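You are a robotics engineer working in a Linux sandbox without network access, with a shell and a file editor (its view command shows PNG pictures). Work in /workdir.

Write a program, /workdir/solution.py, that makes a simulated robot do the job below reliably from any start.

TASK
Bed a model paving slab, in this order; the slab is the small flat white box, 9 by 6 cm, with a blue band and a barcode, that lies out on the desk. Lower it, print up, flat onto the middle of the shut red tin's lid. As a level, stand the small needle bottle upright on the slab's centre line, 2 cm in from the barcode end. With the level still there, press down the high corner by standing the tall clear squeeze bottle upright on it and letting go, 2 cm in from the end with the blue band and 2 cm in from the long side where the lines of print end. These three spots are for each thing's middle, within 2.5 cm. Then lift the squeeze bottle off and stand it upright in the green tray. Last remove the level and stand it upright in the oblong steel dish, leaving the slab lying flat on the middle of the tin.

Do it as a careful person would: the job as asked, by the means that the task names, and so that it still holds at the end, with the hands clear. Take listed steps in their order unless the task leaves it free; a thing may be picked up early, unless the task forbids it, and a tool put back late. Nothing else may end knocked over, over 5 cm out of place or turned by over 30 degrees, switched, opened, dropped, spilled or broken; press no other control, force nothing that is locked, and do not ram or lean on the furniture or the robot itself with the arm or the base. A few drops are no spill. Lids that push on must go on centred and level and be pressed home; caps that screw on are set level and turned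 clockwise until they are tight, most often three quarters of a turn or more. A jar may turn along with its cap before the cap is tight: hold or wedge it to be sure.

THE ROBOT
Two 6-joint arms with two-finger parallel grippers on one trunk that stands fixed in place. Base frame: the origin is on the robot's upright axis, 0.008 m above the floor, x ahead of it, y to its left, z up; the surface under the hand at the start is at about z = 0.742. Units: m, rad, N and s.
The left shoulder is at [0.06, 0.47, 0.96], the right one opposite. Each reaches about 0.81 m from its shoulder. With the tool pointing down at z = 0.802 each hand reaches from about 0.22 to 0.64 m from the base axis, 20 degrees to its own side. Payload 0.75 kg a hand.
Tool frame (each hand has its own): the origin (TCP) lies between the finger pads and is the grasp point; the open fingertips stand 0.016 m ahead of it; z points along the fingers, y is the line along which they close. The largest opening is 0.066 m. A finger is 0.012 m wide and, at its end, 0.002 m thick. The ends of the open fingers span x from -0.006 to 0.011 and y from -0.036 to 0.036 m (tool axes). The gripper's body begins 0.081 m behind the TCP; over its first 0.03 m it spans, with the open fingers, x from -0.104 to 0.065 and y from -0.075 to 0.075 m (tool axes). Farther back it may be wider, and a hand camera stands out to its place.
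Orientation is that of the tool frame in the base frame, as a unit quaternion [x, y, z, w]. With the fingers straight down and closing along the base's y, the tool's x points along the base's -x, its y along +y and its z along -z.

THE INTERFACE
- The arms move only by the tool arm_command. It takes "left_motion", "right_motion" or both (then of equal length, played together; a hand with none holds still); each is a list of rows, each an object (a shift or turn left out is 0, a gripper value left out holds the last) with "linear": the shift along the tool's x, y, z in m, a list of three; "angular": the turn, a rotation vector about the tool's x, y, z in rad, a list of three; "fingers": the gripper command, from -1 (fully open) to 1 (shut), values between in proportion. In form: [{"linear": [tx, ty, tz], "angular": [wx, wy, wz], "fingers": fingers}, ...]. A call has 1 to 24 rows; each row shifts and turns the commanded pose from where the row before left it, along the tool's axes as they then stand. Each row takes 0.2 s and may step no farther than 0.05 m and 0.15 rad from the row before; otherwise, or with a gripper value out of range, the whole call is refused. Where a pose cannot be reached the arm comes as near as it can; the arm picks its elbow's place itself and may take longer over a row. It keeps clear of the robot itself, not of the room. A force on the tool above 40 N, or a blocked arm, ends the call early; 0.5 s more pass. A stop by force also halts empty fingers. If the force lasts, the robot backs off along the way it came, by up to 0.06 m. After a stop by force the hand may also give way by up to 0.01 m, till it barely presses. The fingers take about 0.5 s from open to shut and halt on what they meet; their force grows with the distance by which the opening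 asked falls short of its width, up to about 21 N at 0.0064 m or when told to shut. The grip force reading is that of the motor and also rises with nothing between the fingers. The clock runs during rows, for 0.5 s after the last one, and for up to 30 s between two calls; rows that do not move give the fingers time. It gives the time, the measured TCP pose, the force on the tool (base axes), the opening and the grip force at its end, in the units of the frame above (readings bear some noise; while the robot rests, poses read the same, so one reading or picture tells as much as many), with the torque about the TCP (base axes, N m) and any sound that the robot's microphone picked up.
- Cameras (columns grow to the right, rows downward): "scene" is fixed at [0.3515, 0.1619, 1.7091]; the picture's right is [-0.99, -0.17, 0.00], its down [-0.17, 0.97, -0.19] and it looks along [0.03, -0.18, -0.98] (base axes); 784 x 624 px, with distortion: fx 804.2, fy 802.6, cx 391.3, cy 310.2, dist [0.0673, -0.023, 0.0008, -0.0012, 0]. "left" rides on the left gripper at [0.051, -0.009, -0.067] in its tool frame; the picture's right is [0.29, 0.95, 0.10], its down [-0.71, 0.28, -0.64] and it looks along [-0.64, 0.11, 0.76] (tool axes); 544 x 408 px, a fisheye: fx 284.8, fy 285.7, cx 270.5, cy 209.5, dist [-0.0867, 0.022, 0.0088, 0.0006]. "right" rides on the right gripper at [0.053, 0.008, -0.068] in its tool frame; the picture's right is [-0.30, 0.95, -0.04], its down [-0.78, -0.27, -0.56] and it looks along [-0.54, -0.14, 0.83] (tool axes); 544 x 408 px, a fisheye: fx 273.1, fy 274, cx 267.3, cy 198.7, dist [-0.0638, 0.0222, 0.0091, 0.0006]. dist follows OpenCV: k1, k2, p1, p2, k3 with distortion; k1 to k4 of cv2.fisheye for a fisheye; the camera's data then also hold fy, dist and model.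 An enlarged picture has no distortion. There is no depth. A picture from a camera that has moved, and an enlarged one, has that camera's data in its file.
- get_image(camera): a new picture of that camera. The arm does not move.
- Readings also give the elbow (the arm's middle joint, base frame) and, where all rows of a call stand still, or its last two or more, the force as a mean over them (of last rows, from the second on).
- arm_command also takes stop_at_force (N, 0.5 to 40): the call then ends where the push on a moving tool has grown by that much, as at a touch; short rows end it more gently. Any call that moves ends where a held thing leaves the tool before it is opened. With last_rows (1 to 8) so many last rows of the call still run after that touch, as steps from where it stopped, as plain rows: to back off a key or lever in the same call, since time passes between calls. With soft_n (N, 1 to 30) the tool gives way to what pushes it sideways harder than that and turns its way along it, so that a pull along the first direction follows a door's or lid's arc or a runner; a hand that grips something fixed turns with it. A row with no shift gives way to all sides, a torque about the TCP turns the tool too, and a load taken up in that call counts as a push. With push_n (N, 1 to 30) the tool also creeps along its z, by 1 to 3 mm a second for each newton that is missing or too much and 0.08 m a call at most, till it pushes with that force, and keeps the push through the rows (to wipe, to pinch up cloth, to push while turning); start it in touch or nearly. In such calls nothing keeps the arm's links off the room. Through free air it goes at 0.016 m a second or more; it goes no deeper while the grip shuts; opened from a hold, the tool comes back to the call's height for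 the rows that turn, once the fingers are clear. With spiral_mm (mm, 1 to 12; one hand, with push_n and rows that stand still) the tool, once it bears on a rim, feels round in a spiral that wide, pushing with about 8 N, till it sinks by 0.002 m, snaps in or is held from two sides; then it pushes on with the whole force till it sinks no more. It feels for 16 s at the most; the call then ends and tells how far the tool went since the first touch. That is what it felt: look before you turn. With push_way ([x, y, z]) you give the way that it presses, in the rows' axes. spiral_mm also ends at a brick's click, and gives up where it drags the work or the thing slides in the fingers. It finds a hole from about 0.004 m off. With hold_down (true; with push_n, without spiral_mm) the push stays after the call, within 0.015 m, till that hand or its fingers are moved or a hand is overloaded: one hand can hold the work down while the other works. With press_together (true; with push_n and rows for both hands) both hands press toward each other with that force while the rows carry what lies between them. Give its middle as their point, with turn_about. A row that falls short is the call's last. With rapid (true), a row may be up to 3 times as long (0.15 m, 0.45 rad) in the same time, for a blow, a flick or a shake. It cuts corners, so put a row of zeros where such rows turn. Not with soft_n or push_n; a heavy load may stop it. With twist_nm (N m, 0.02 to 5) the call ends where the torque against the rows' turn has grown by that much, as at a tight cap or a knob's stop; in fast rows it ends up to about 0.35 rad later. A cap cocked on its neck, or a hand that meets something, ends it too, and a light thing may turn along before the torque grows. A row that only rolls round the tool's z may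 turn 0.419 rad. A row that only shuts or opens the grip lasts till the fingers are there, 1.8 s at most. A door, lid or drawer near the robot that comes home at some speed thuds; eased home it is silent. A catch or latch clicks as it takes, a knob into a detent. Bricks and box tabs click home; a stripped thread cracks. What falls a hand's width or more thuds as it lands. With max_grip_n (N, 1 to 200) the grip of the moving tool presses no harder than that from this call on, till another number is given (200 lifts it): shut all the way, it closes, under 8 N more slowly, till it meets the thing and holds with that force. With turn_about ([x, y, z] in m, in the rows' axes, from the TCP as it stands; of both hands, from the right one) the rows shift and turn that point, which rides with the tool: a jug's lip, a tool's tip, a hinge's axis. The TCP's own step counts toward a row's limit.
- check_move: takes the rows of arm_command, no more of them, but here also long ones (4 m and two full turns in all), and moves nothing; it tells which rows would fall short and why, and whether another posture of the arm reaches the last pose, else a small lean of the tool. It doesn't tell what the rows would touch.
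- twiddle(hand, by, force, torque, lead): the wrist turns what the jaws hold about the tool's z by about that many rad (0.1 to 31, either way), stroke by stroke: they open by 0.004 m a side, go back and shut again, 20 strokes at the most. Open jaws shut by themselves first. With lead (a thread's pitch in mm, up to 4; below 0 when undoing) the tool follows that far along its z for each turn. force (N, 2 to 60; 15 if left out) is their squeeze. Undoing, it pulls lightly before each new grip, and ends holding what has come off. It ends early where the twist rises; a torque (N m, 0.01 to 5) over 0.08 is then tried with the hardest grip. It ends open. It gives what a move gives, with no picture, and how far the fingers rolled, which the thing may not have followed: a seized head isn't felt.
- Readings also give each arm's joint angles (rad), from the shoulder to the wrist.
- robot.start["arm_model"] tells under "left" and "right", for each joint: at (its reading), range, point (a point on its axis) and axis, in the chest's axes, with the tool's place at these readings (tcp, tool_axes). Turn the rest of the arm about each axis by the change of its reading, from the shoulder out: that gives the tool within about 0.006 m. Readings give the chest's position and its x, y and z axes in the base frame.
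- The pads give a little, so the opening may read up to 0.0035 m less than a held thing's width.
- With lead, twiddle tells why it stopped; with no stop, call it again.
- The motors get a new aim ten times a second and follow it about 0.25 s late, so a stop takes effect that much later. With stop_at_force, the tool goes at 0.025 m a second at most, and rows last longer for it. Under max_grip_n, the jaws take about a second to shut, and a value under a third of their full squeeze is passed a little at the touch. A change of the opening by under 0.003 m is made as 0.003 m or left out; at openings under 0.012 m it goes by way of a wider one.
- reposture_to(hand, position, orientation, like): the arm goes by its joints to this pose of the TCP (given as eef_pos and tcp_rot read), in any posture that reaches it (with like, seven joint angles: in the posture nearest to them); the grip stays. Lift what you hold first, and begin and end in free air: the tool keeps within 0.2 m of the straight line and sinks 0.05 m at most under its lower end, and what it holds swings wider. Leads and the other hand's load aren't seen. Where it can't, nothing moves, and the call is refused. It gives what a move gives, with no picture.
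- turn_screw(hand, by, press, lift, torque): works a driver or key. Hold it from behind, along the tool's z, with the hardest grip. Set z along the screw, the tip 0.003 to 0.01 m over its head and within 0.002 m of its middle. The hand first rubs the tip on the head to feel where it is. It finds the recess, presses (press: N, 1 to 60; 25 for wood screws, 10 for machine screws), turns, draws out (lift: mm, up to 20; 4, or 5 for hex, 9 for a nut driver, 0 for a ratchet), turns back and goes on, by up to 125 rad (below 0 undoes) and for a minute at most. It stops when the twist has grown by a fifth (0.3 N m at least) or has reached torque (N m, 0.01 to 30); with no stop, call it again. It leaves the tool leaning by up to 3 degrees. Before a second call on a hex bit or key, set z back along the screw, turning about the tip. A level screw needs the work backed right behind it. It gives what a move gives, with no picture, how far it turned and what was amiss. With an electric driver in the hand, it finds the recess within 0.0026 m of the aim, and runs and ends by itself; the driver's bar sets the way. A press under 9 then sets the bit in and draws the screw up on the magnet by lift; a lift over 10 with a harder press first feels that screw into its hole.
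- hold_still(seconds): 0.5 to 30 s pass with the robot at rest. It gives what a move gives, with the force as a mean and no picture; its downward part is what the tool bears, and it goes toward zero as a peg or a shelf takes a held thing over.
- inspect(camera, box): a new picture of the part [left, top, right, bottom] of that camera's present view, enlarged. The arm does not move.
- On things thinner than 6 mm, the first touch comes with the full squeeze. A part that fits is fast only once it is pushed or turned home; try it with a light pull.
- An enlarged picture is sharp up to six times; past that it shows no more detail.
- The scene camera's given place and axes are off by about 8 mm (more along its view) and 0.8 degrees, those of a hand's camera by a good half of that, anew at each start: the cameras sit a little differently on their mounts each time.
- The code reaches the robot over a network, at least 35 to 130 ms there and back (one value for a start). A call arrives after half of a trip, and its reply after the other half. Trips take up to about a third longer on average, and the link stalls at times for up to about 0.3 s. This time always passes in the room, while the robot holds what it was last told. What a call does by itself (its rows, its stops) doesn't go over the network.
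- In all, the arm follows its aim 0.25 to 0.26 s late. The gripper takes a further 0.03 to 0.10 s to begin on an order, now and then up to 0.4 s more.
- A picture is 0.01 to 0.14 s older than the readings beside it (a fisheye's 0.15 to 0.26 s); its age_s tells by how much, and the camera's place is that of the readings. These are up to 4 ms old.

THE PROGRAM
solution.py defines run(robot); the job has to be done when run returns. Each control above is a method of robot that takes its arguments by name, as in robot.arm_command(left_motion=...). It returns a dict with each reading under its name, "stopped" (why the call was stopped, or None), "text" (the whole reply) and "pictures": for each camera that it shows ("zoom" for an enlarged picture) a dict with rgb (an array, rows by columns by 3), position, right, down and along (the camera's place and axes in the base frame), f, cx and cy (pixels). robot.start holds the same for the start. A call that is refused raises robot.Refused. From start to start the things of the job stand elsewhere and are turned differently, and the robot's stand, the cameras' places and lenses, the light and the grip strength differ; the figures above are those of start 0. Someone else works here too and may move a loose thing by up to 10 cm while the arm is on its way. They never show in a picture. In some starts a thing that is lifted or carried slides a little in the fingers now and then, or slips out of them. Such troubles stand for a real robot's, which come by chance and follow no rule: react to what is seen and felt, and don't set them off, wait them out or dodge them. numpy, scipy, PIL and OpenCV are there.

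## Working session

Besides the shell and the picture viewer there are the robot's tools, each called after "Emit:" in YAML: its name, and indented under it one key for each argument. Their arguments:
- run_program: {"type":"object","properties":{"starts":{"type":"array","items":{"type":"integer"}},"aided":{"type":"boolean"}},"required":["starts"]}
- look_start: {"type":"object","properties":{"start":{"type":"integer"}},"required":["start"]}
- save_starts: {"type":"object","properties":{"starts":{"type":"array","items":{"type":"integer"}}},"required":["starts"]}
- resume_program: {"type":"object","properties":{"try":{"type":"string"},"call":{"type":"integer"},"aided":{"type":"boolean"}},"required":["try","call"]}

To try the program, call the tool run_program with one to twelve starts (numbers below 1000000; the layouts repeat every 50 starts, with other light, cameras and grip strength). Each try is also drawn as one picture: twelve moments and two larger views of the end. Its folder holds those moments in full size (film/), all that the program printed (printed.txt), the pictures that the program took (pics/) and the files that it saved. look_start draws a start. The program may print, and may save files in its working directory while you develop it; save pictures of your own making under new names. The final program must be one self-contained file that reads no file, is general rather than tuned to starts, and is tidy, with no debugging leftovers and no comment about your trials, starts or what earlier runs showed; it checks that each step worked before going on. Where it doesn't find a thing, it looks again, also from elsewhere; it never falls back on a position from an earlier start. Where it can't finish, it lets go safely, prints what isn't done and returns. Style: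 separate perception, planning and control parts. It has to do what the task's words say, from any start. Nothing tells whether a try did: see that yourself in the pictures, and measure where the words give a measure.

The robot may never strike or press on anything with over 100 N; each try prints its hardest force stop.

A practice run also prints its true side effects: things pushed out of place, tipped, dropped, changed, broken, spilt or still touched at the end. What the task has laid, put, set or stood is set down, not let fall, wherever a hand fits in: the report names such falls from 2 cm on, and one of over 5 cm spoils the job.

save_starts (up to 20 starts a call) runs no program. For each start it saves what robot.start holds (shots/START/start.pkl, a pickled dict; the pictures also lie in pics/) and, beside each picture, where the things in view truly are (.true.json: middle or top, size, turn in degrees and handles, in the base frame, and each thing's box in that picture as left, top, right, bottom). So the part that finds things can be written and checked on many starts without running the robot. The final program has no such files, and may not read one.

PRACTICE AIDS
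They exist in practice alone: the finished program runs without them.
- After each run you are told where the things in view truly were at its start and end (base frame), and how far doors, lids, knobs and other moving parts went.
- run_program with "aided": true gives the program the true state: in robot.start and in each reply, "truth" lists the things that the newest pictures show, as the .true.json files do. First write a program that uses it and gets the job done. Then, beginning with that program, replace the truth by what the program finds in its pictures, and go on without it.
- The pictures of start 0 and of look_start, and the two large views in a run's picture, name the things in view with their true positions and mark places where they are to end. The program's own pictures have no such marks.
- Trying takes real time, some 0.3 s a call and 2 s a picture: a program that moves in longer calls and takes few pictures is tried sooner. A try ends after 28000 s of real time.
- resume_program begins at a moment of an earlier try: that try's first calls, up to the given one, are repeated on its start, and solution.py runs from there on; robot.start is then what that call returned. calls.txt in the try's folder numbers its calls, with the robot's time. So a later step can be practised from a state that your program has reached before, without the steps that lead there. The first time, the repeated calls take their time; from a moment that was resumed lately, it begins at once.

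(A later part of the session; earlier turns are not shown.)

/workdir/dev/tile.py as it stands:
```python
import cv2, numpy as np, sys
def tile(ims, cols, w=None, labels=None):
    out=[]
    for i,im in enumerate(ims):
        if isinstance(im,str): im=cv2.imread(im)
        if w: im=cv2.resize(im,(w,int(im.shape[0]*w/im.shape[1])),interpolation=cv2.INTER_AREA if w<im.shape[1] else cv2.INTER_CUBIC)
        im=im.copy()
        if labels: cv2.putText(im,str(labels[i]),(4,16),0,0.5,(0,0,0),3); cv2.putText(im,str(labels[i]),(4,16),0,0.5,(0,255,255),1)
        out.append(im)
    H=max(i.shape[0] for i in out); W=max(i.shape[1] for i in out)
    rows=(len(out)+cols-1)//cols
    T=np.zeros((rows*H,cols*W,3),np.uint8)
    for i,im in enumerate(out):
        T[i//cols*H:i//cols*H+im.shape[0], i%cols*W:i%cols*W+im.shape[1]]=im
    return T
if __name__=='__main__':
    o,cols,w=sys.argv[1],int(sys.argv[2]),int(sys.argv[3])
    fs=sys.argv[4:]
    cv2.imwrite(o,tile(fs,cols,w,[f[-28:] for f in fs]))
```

View /tmp/v/029_start48.png

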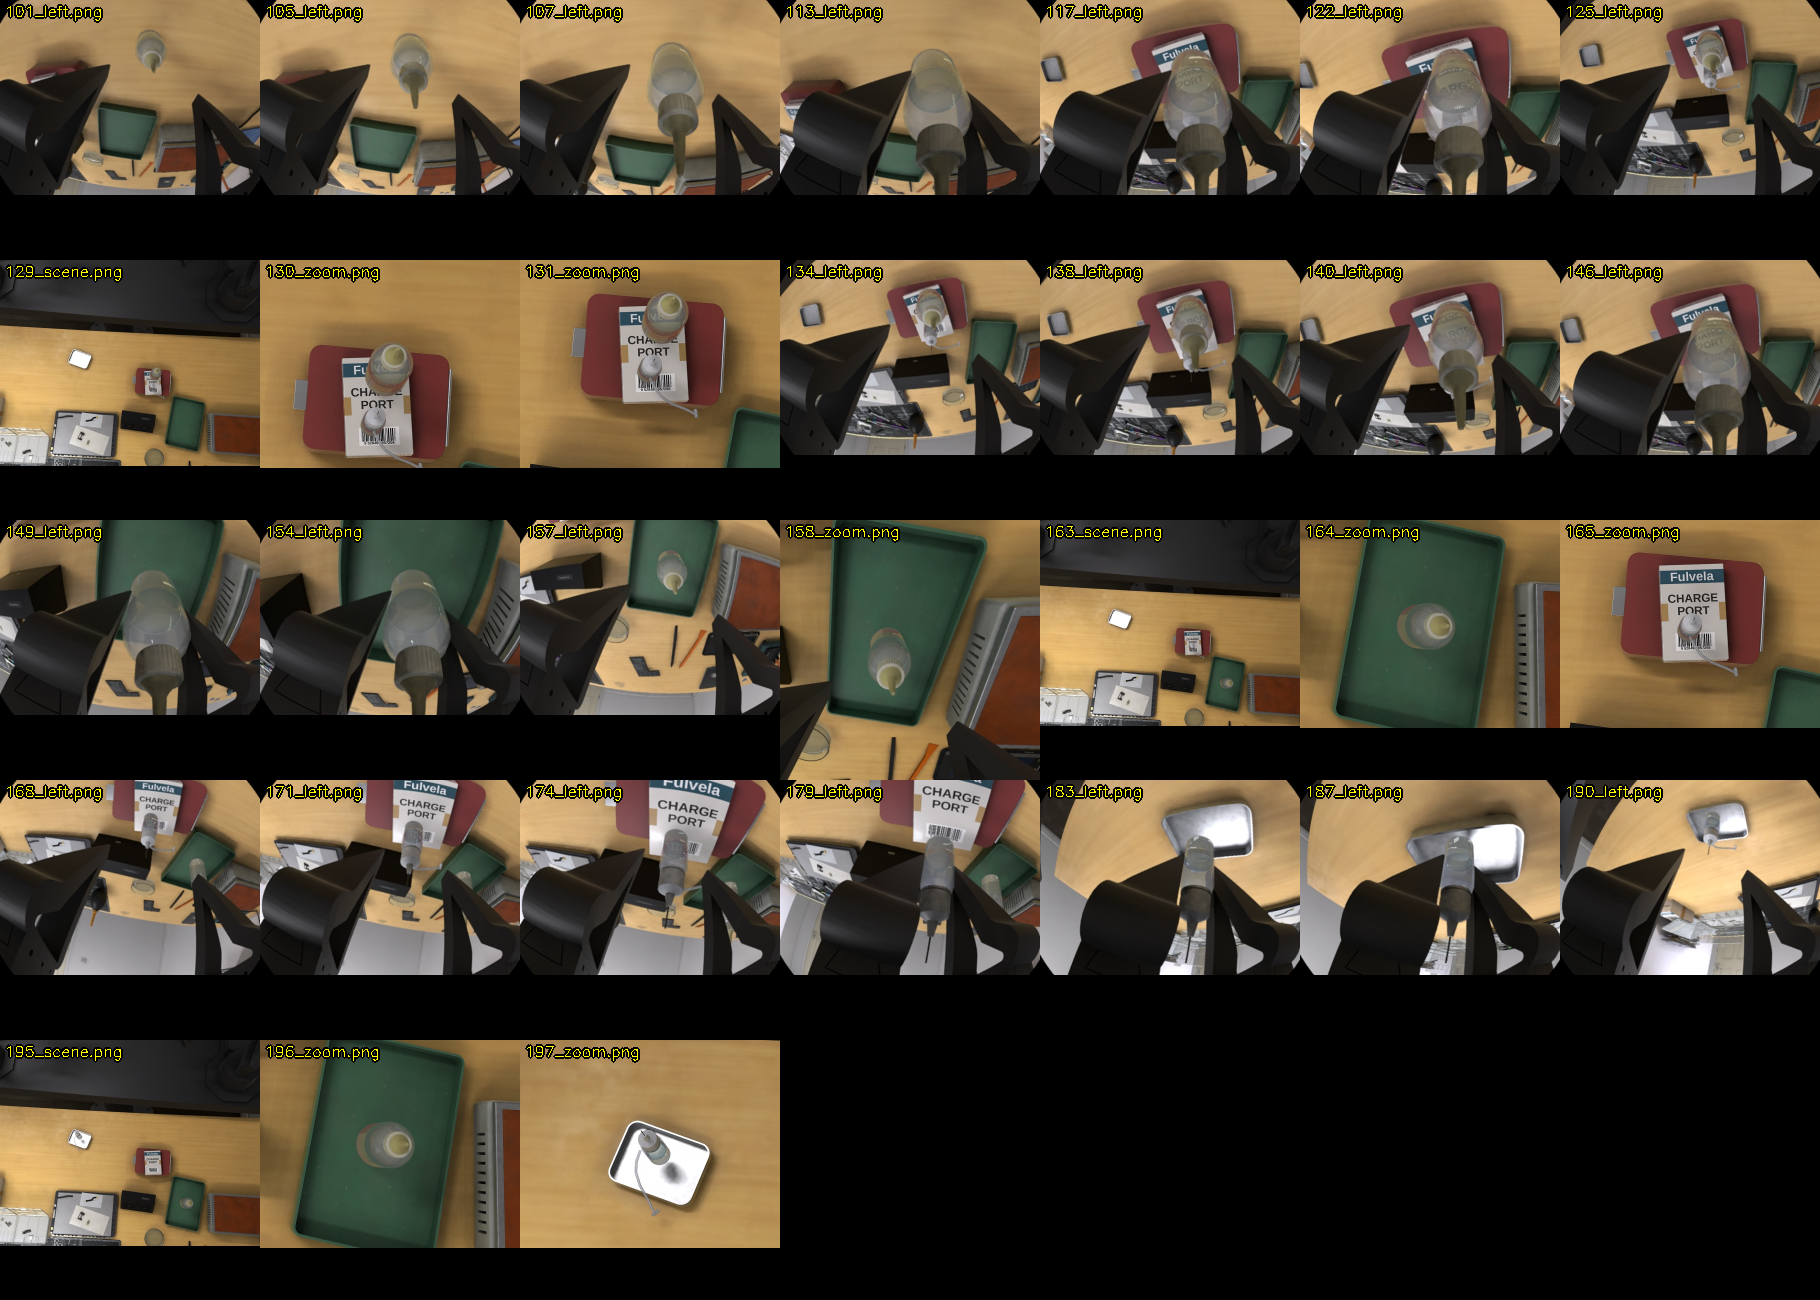

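View /tmp/v/028_start212.png

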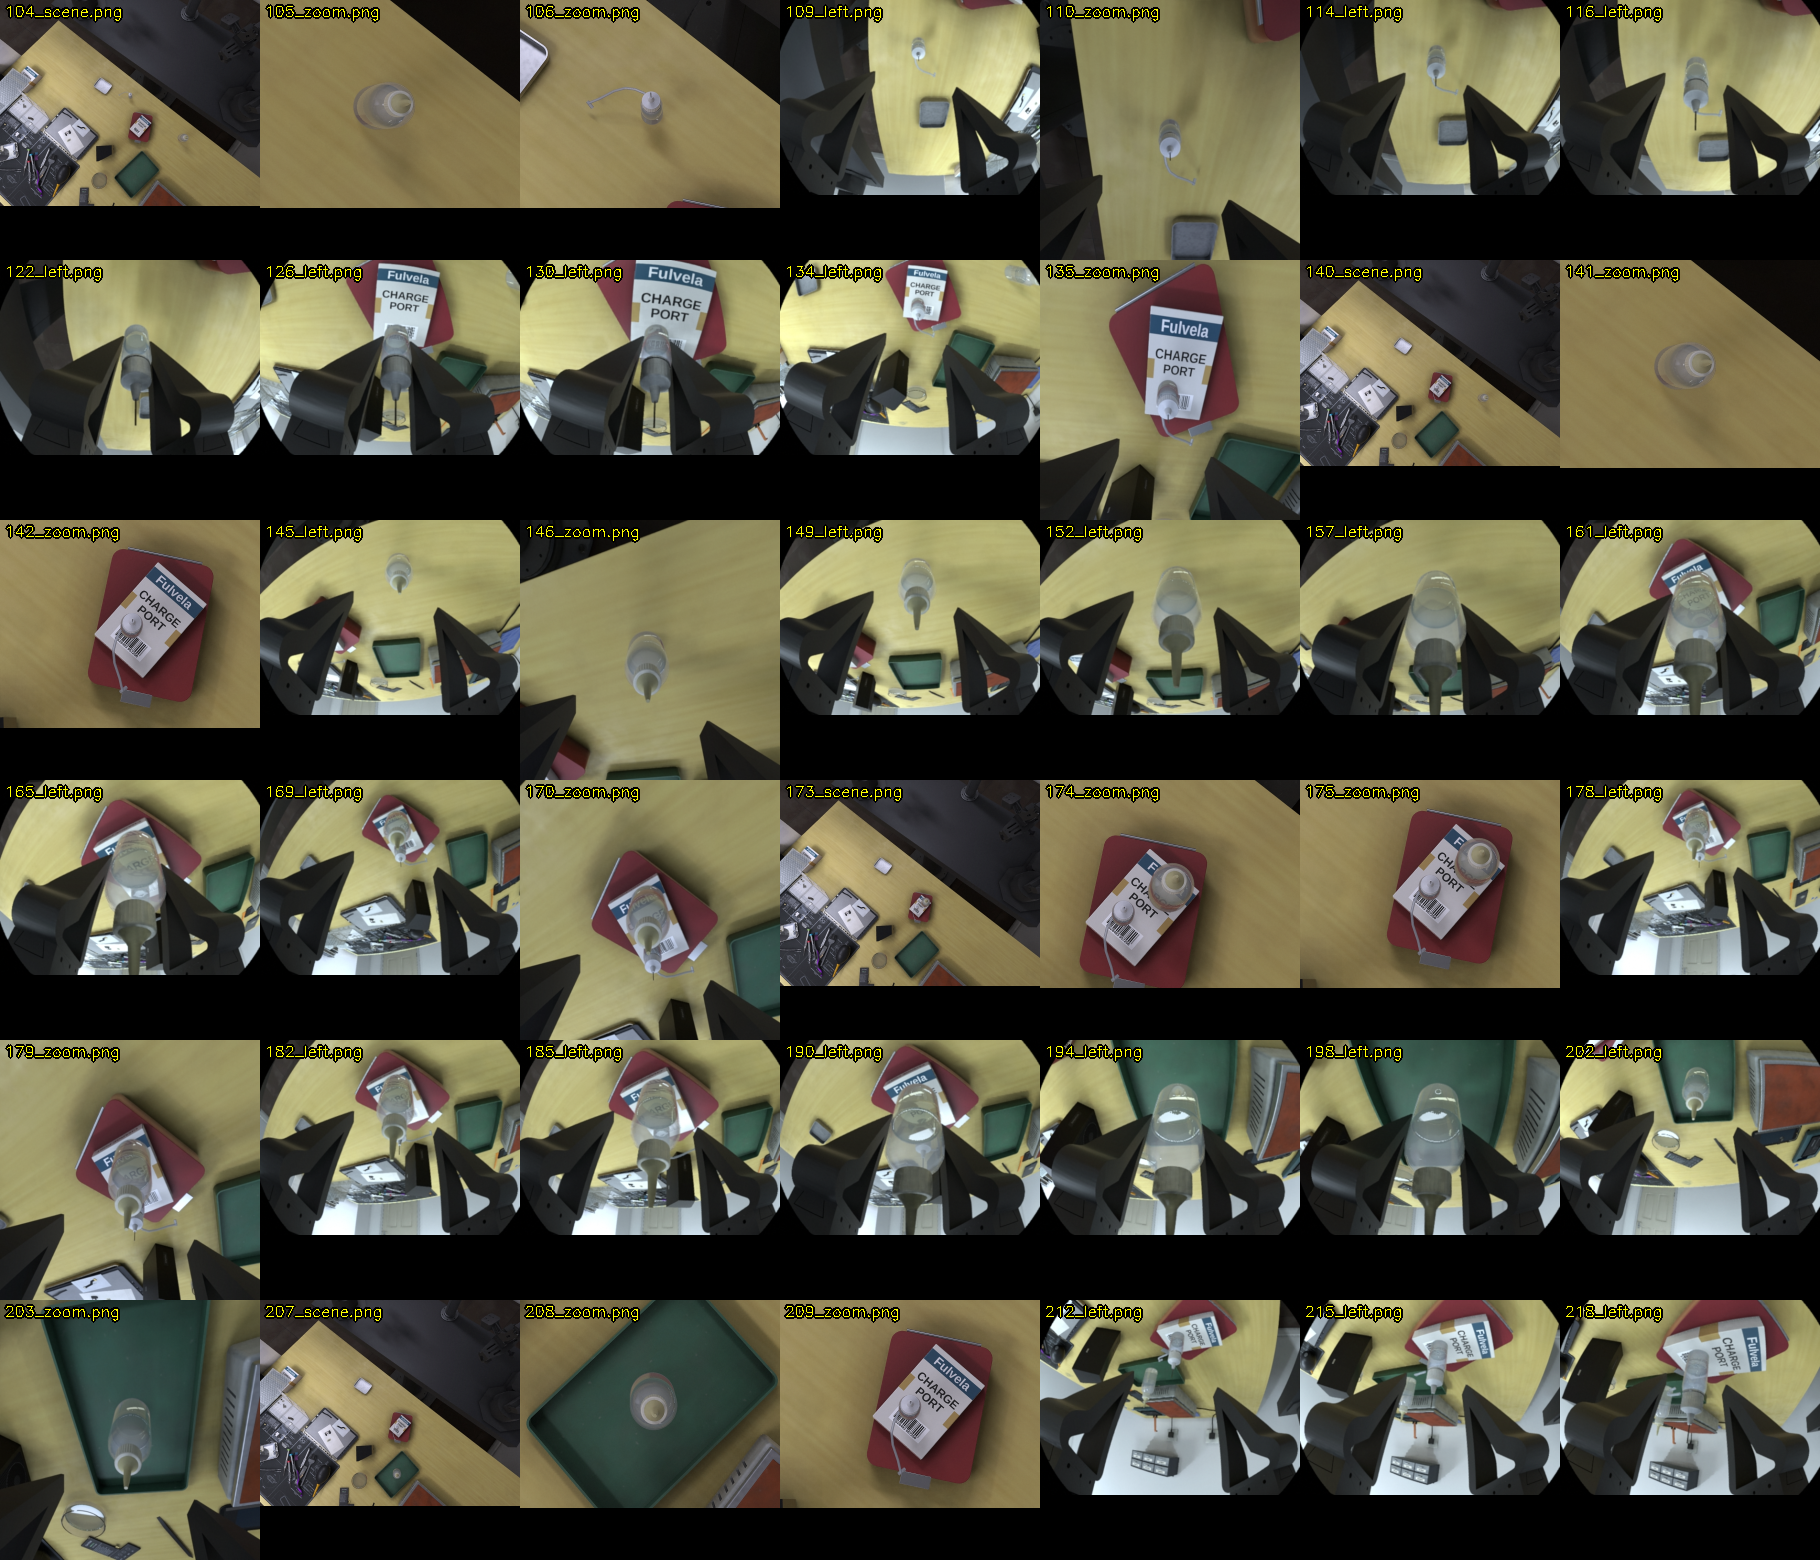

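```bash
cd /workdir && grep -n "^def \|^class \|    def " solution.py | cut -c1-150; sed -n 1,90p solution.py
```

```text
23:def pose(position=(0, 0, 0), rotation=None):
31:def turn(x=0.0, y=0.0, z=0.0):
36:def shift(x=0.0, y=0.0, z=0.0):
40:def nudge(change):
45:def spun(place, angle):
50:def carry(place, points):
54:def rotation_vector(place):
58:def heading(place):
63:def settled(place, like):
69:def stands(place):
73:def differ(first, second):
79:def unit(vectors):
83:def circle(count):
88:def grid(*axes):
92:def disc(radius, step):
99:def on_desk(spots):
103:def joined(first, second):
116:def outward(points, tangents, sides, eye):
122:class Box:
127:    def __init__(self, name, colour, half, corner, rings, stripes=(), floor=None, sheen=1.0):
142:    def outline(self, eye):
149:    def edges(self, eye):
157:    def beside(self, points):
162:    def distance(self, points):
168:class Bottle:
172:    def __init__(self, name, profile, creases, grip_height, tether=()):
182:    def outline(self, eye):
188:    def edges(self, eye):
210:    def misses(self, points, eye, start):
216:    def beside(self, points):
219:    def distance(self, points):
241:class Fingertip:
245:    def __init__(self, side):
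254:    def outline(self, eye):
260:def finger_points(side, opening):
274:def hand_points(lens, opening):
280:class Linkage:
285:    def __init__(self, model, chest):
291:    def frames(self, angles):
298:    def tool(self, angles):
301:    def angles(self, tool):
312:    def reach(self, spots):
316:    def allows(self, angles):
324:def edge_directions(tones):
333:def doubled(directions):
338:class View:
341:    def __init__(self, picture, eye, reading=None, shrink=1):
368:    def pixels(self, points):
385:    def sample(self, name, pixels):
393:    def shows(self, pixels):
396:    def behind(self, bodies, margin):
406:    def within(self, whole):
415:class Sighting:
418:    def __init__(self, view, shape, seen, points, pixels, normals, visible, support):
427:    def strength(self):
431:    def clear(self):
434:    def offsets(self, seen, points):
437:    def noise(self):
446:    def misfit(self, seen):
451:def colour_score(view, shape, seen, shifts, gap=0.003):
461:def edge_pixels(view, shape, seen):
468:def agreement(view, pixels, normals):
474:def edge_score(view, shape, seen, shifts):
483:def match_score(view, shape, seen, shifts):
489:def search_score(view, shape, seen, shifts):
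495:def scan(view, camera, shape, score, rest, spots, turns, count, apart):
517:def lock_on(view, shape, seen, freedom=(0.003, 0.003, 0.004, 0.02, 0.02, 0.04)):
522:    def moved(change):
545:def band_contrast(view, seen):
552:def tether_turn(view, seen):
567:def resolution(view, seen):
572:def sight(view, camera, shape, place, radius, degrees):
582:def strongest(sightings):
586:def sight_fingertips(view, seen):
596:class DeskMap:
602:    def __init__(self, view, camera):
617:    def opened(self, mask, size):
622:    def depth(self, mask):
626:    def likely_spots(self, shape):
634:    def leave_out(self, places):
648:    def gap(self, kind, points):
658:class World:
663:    def __init__(self, linkages):
682:    def part(self, key, state=None):
685:    def stand(self, hand, state=None):
690:    def tool(self, hand, angles, state=None):
695:    def angles(self, hand, tool):
700:    def lens(self, view, state=None):
706:    def camera(self, view, state=None):
711:    def place(self, shape, state=None):
715:    def places(self):
718:    def put(self, shape, place, spread=LOOSE):
725:    def lose(self, shape):
728:    def loosened(self, spread, shape, by=LOOSE):
736:    def absorb(self, view, sightings):
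761:    def let_drift(self, view):
771:    def fuse(self, view, sightings, spread):
776:        def misfit(state):
800:class Eyes:
803:    def __init__(self, robot, world, arms):
808:    def hand_view(self, arm):
821:    def slide(self, view, arm):
831:    def scene_view(self):
840:    def enlarged(self, view, shape, place):
851:    def near(self, view, shape, place, radius=0.014):
862:    def candidates(self, view, shape, rest, spots, turns, count):
866:    def find(self, view, shape, rest, spots, count):
879:    def take_in(self, view, sightings):
891:    def check(self, view, shapes):
896:    def adopt(self, found, rest):
909:    def look(self, arm, wanted=None):
921:    def first_look(self, arm):
934:    def would_show(self, arm, shape, tool):
940:    def survey(self, shapes):
955:    def search_below(self, arm, shape, spot):
962:    def search(self, view, shape, spots):
981:    def find_on_top(self, view, bottle):
1006:def pointing_down(yaw, lean):
1011:def shortfall(value, wanted, scale):
1016:class Planner:
1021:    def __init__(self, world, arms, shunned):
1026:    def gaps(self, points, moving=None):
1036:    def plate_gap(self, points):
1042:    def stance_cost(self, hand, opening, shape, tool):
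1052:    def posture_cost(self, hand, tool):
1060:    def crowding_cost(self, hand, opening, shape, tool):
1073:    def grips(self, shape, place):
1091:    def takes(self, shape, place):
1102:    def goals(self, shape, places, start):
1118:    def tether_cost(self, place):
1127:    def best(self, shape, takes, goals):
1139:    def free_places(self, shape, start, hands, count=5):
1158:    def nearest_hand(self, spot):
1161:    def lookout(self, hand, spot, side=0.0):
1168:    def tour(self, start):
1175:    def transfer(self, shape, places):
1189:    def take_cost(self, shape, place):
1192:    def drag(self):
1213:    def delivery(self, arm, places):
1218:    def route(self, arm, goal):
1225:        def rise(end, height):
1243:class Trouble(Exception):
1247:class Lag:
1253:    def __init__(self, linkage):
1256:    def lead(self, angles, ways):
1261:    def learn(self, angles, ways, command):
1267:class Arm:
1271:    def __init__(self, robot, hand, world):
1282:    def tool(self):
1285:    def read(self, reply):
1291:    def send(self, rows):
1308:    def step(self, before, after):
1313:    def rows_to(self, command):
1321:    def paced(self, leg, pace):
1333:    def follow(self, legs, pace):
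1347:    def travel(self, legs, pace=0.03):
1354:    def angles_for(self, tool):
1365:    def line(self, goal, start=None):
1372:    def miss(self, goal):
1376:    def reach(self, goal, pace=0.012):
1383:    def feel_down(self, goal):
1393:    def relax(self):
1397:    def set_fingers(self, opening, rows=1):
1403:    def parked(self):
1406:    def unstretch(self):
1413:    def park(self):
1433:def aside(thing):
1438:class Job:
1441:    def __init__(self, robot):
1449:    def planner(self):
1452:    def target(self, step):
1455:    def places_for(self, step, start, hand):
1462:    def holds(self, step):
1467:    def stands_on(self, bottle, box):
1470:    def steps_left(self):
1482:    def park(self, but=None):
1487:    def survey(self):
1494:    def look_around(self, shape):
1507:    def calibrate(self, arm):
1520:    def confirm(self, arm, shape, expected):
1527:    def approach(self, arm, shape, plan):
1538:    def drag(self, arm, plan):
1545:    def pick(self, arm, shape, plan):
1563:    def sight_support(self, arm, support):
1575:    def bring(self, arm, step, place):
1590:    def hover(self, arm, place):
1596:    def delivery(self, arm, step):
1602:    def lower(self, arm, place):
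1612:    def put(self, arm, step, place):
1619:    def put_back(self, arm):
1625:    def let_go(self, arm, place):
1631:    def withdraw(self, arm, shape):
1637:    def rise(self, arm):
1642:    def take(self, step):
1668:    def unload(self, arm, at_once):
1681:    def retreat(self, arm):
1691:    def recover(self):
1704:    def work(self):
1724:def run(robot):
"""Bed a model paving slab on the red tin, level it, press it and clear up.

Perception matches the outlines of the things in the pictures and fuses them in
one filter, which also calibrates the cameras and the arms. Planning picks an
arm, a grip and a path that keep clear of everything. Control drives the soft
joints by their readings. The job checks each step before it takes the next.

The world frame is the base frame, raised so that the desk lies at z = 0.
"""
from collections import Counter, namedtuple
from copy import copy

import cv2
import numpy as np
from numpy.linalg import inv, norm
from scipy.spatial.transform import Rotation


# =============================================================================
# Geometry: poses are 4 x 4 matrices
# =============================================================================

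def pose(position=(0, 0, 0), rotation=None):
    matrix = np.eye(4)
    matrix[:3, 3] = position
    if rotation is not None:
        matrix[:3, :3] = rotation
    return matrix


def turn(x=0.0, y=0.0, z=0.0):
    """The pose that only turns, by this rotation vector."""
    return pose(rotation=cv2.Rodrigues(np.array([x, y, z], float))[0])


def shift(x=0.0, y=0.0, z=0.0):
    return pose((x, y, z))


def nudge(change):
    """The pose of a shift and a rotation vector, six numbers in all."""
    return shift(*change[:3]) @ turn(*change[3:])


def spun(place, angle):
    """A pose turned about the upright through its own origin."""
    return pose(place[:3, 3], turn(z=angle)[:3, :3] @ place[:3, :3])


def carry(place, points):
    return np.asarray(points) @ place[:3, :3].T + place[:3, 3]


def rotation_vector(place):
    return Rotation.from_matrix(place[:3, :3]).as_rotvec()


def heading(place):
    """A pose's turn about the upright, as told by its y axis."""
    return np.arctan2(-place[0, 1], place[1, 1])


def settled(place, like):
    """A pose that rests like another one, but has the spot and the turn of this one."""
    change = place[:3, :3] @ like[:3, :3].T
    return spun(pose([*place[:2, 3], like[2, 3]], like[:3, :3]), heading(change))


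def stands(place):
    return place[2, 2] > 0.9


def differ(first, second):
    """Whether two places are too far apart for one plan to suit both."""
    change = inv(first) @ second
    return norm(change[:3, 3]) > 0.015 or norm(rotation_vector(change)) > 0.35


def unit(vectors):
    return vectors / np.maximum(norm(vectors, axis=-1, keepdims=True), 1e-12)


def circle(count):
    angles = np.arange(count) * 2 * np.pi / count
    return np.c_[np.cos(angles), np.sin(angles), np.zeros(count)]


def grid(*axes):
    return np.stack(np.meshgrid(*axes, indexing='ij'), -1).reshape(-1, len(axes))
```

```bash
cd /workdir && cat > dev/mid3.py <<'E'
import glob, os, sys, cv2
sys.path.insert(0,'/workdir/dev')
from tile import tile
ims=[];lab=[]
for r in sys.argv[1:]:
    fs=sorted(glob.glob('runs/'+r+'/pics/*.png'))
    print(r,' '.join(os.path.basename(f)[:-4] for f in fs))
    sel=[f for f in fs if 55<=int(os.path.basename(f)[:3])<=180 and 'scene' not in f][:48]
    cv2.imwrite('/tmp/v/%s.png'%r,tile([cv2.resize(cv2.imread(f),(220,170),interpolation=cv2.INTER_AREA) for f in sel],8,None,[os.path.basename(f) for f in sel]))
E
OMP_NUM_THREADS=1 python3 dev/mid3.py 029_start44 029_start45 029_start47
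```

```text
029_start44 000_left 000_right 000_scene 006_scene 007_zoom 008_zoom 009_zoom 010_zoom 011_zoom 012_zoom 017_left 020_left 023_scene 024_zoom 025_zoom 029_left 032_left 037_left 044_left 048_left 054_left 058_left 064_scene 065_zoom 066_zoom 070_right 073_right 075_scene 076_zoom 077_zoom 081_right 085_right 089_right 095_right 098_right 103_right 107_right 112_scene 113_zoom 114_zoom 117_left 121_left 123_left 129_left 131_left 136_left 139_left 144_scene 145_zoom 146_zoom 149_left 153_left 155_left 161_left 164_left 170_left 173_left 174_zoom 177_scene 178_zoom 179_zoom 182_left 183_zoom 186_left 188_left 194_left 197_left 205_left 208_left 209_zoom 214_scene 215_zoom 216_zoom 219_left 223_left 227_left 232_left 235_left 240_left 243_left 247_scene 248_zoom 249_zoom
029_start45 000_left 000_right 000_scene 004_scene 005_zoom 006_zoom 007_zoom 008_zoom 009_zoom 011_zoom 015_left 018_left 021_scene 022_zoom 023_zoom 027_left 030_left 033_left 039_left 043_left 052_left 056_left 060_scene 061_zoom 062_zoom 066_right 069_right 071_scene 072_zoom 073_zoom 077_right 082_right 087_right 093_right 096_right 100_right 104_right 109_scene 110_zoom 111_zoom 114_left 115_zoom 119_left 121_left 127_left 131_left 135_left 139_left 144_scene 145_zoom 146_zoom 149_left 150_zoom 154_left 156_left 161_left 164_left 168_left 171_left 172_zoom 176_scene 177_zoom 178_zoom 181_left 182_zoom 185_left 188_left 193_left 197_left 199_left 204_left 208_left 209_zoom 213_scene 214_zoom 215_zoom 218_left 223_left 226_left 231_left 234_left 241_left 247_left 251_left 252_zoom 256_scene 257_zoom 258_zoom
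029_start47 000_left 000_right 000_scene 004_scene 005_zoom 006_zoom 007_zoom 008_zoom 009_zoom 011_zoom 015_left 017_left 020_scene 021_zoom 022_zoom 026_left 031_left 033_left 039_left 042_left 048_left 052_left 056_scene 057_zoom 058_zoom 062_right 065_right 068_scene 069_zoom 070_zoom 074_right 078_right 080_right 086_right 089_right 093_right 097_right 102_scene 103_zoom 104_zoom 108_left 111_left 113_left 119_left 122_left 126_left 130_left 135_scene 136_zoom 137_zoom 140_left 141_zoom 145_left 147_left 153_left 156_left 162_left 165_left 166_zoom 171_scene 172_zoom 173_zoom 176_left 177_zoom 180_left 183_left 188_left 192_left 196_left 199_left 200_zoom 205_scene 206_zoom 207_zoom 210_left 213_left 215_left 221_left 224_left 230_left 233_left 237_scene 238_zoom 239_zoom
```

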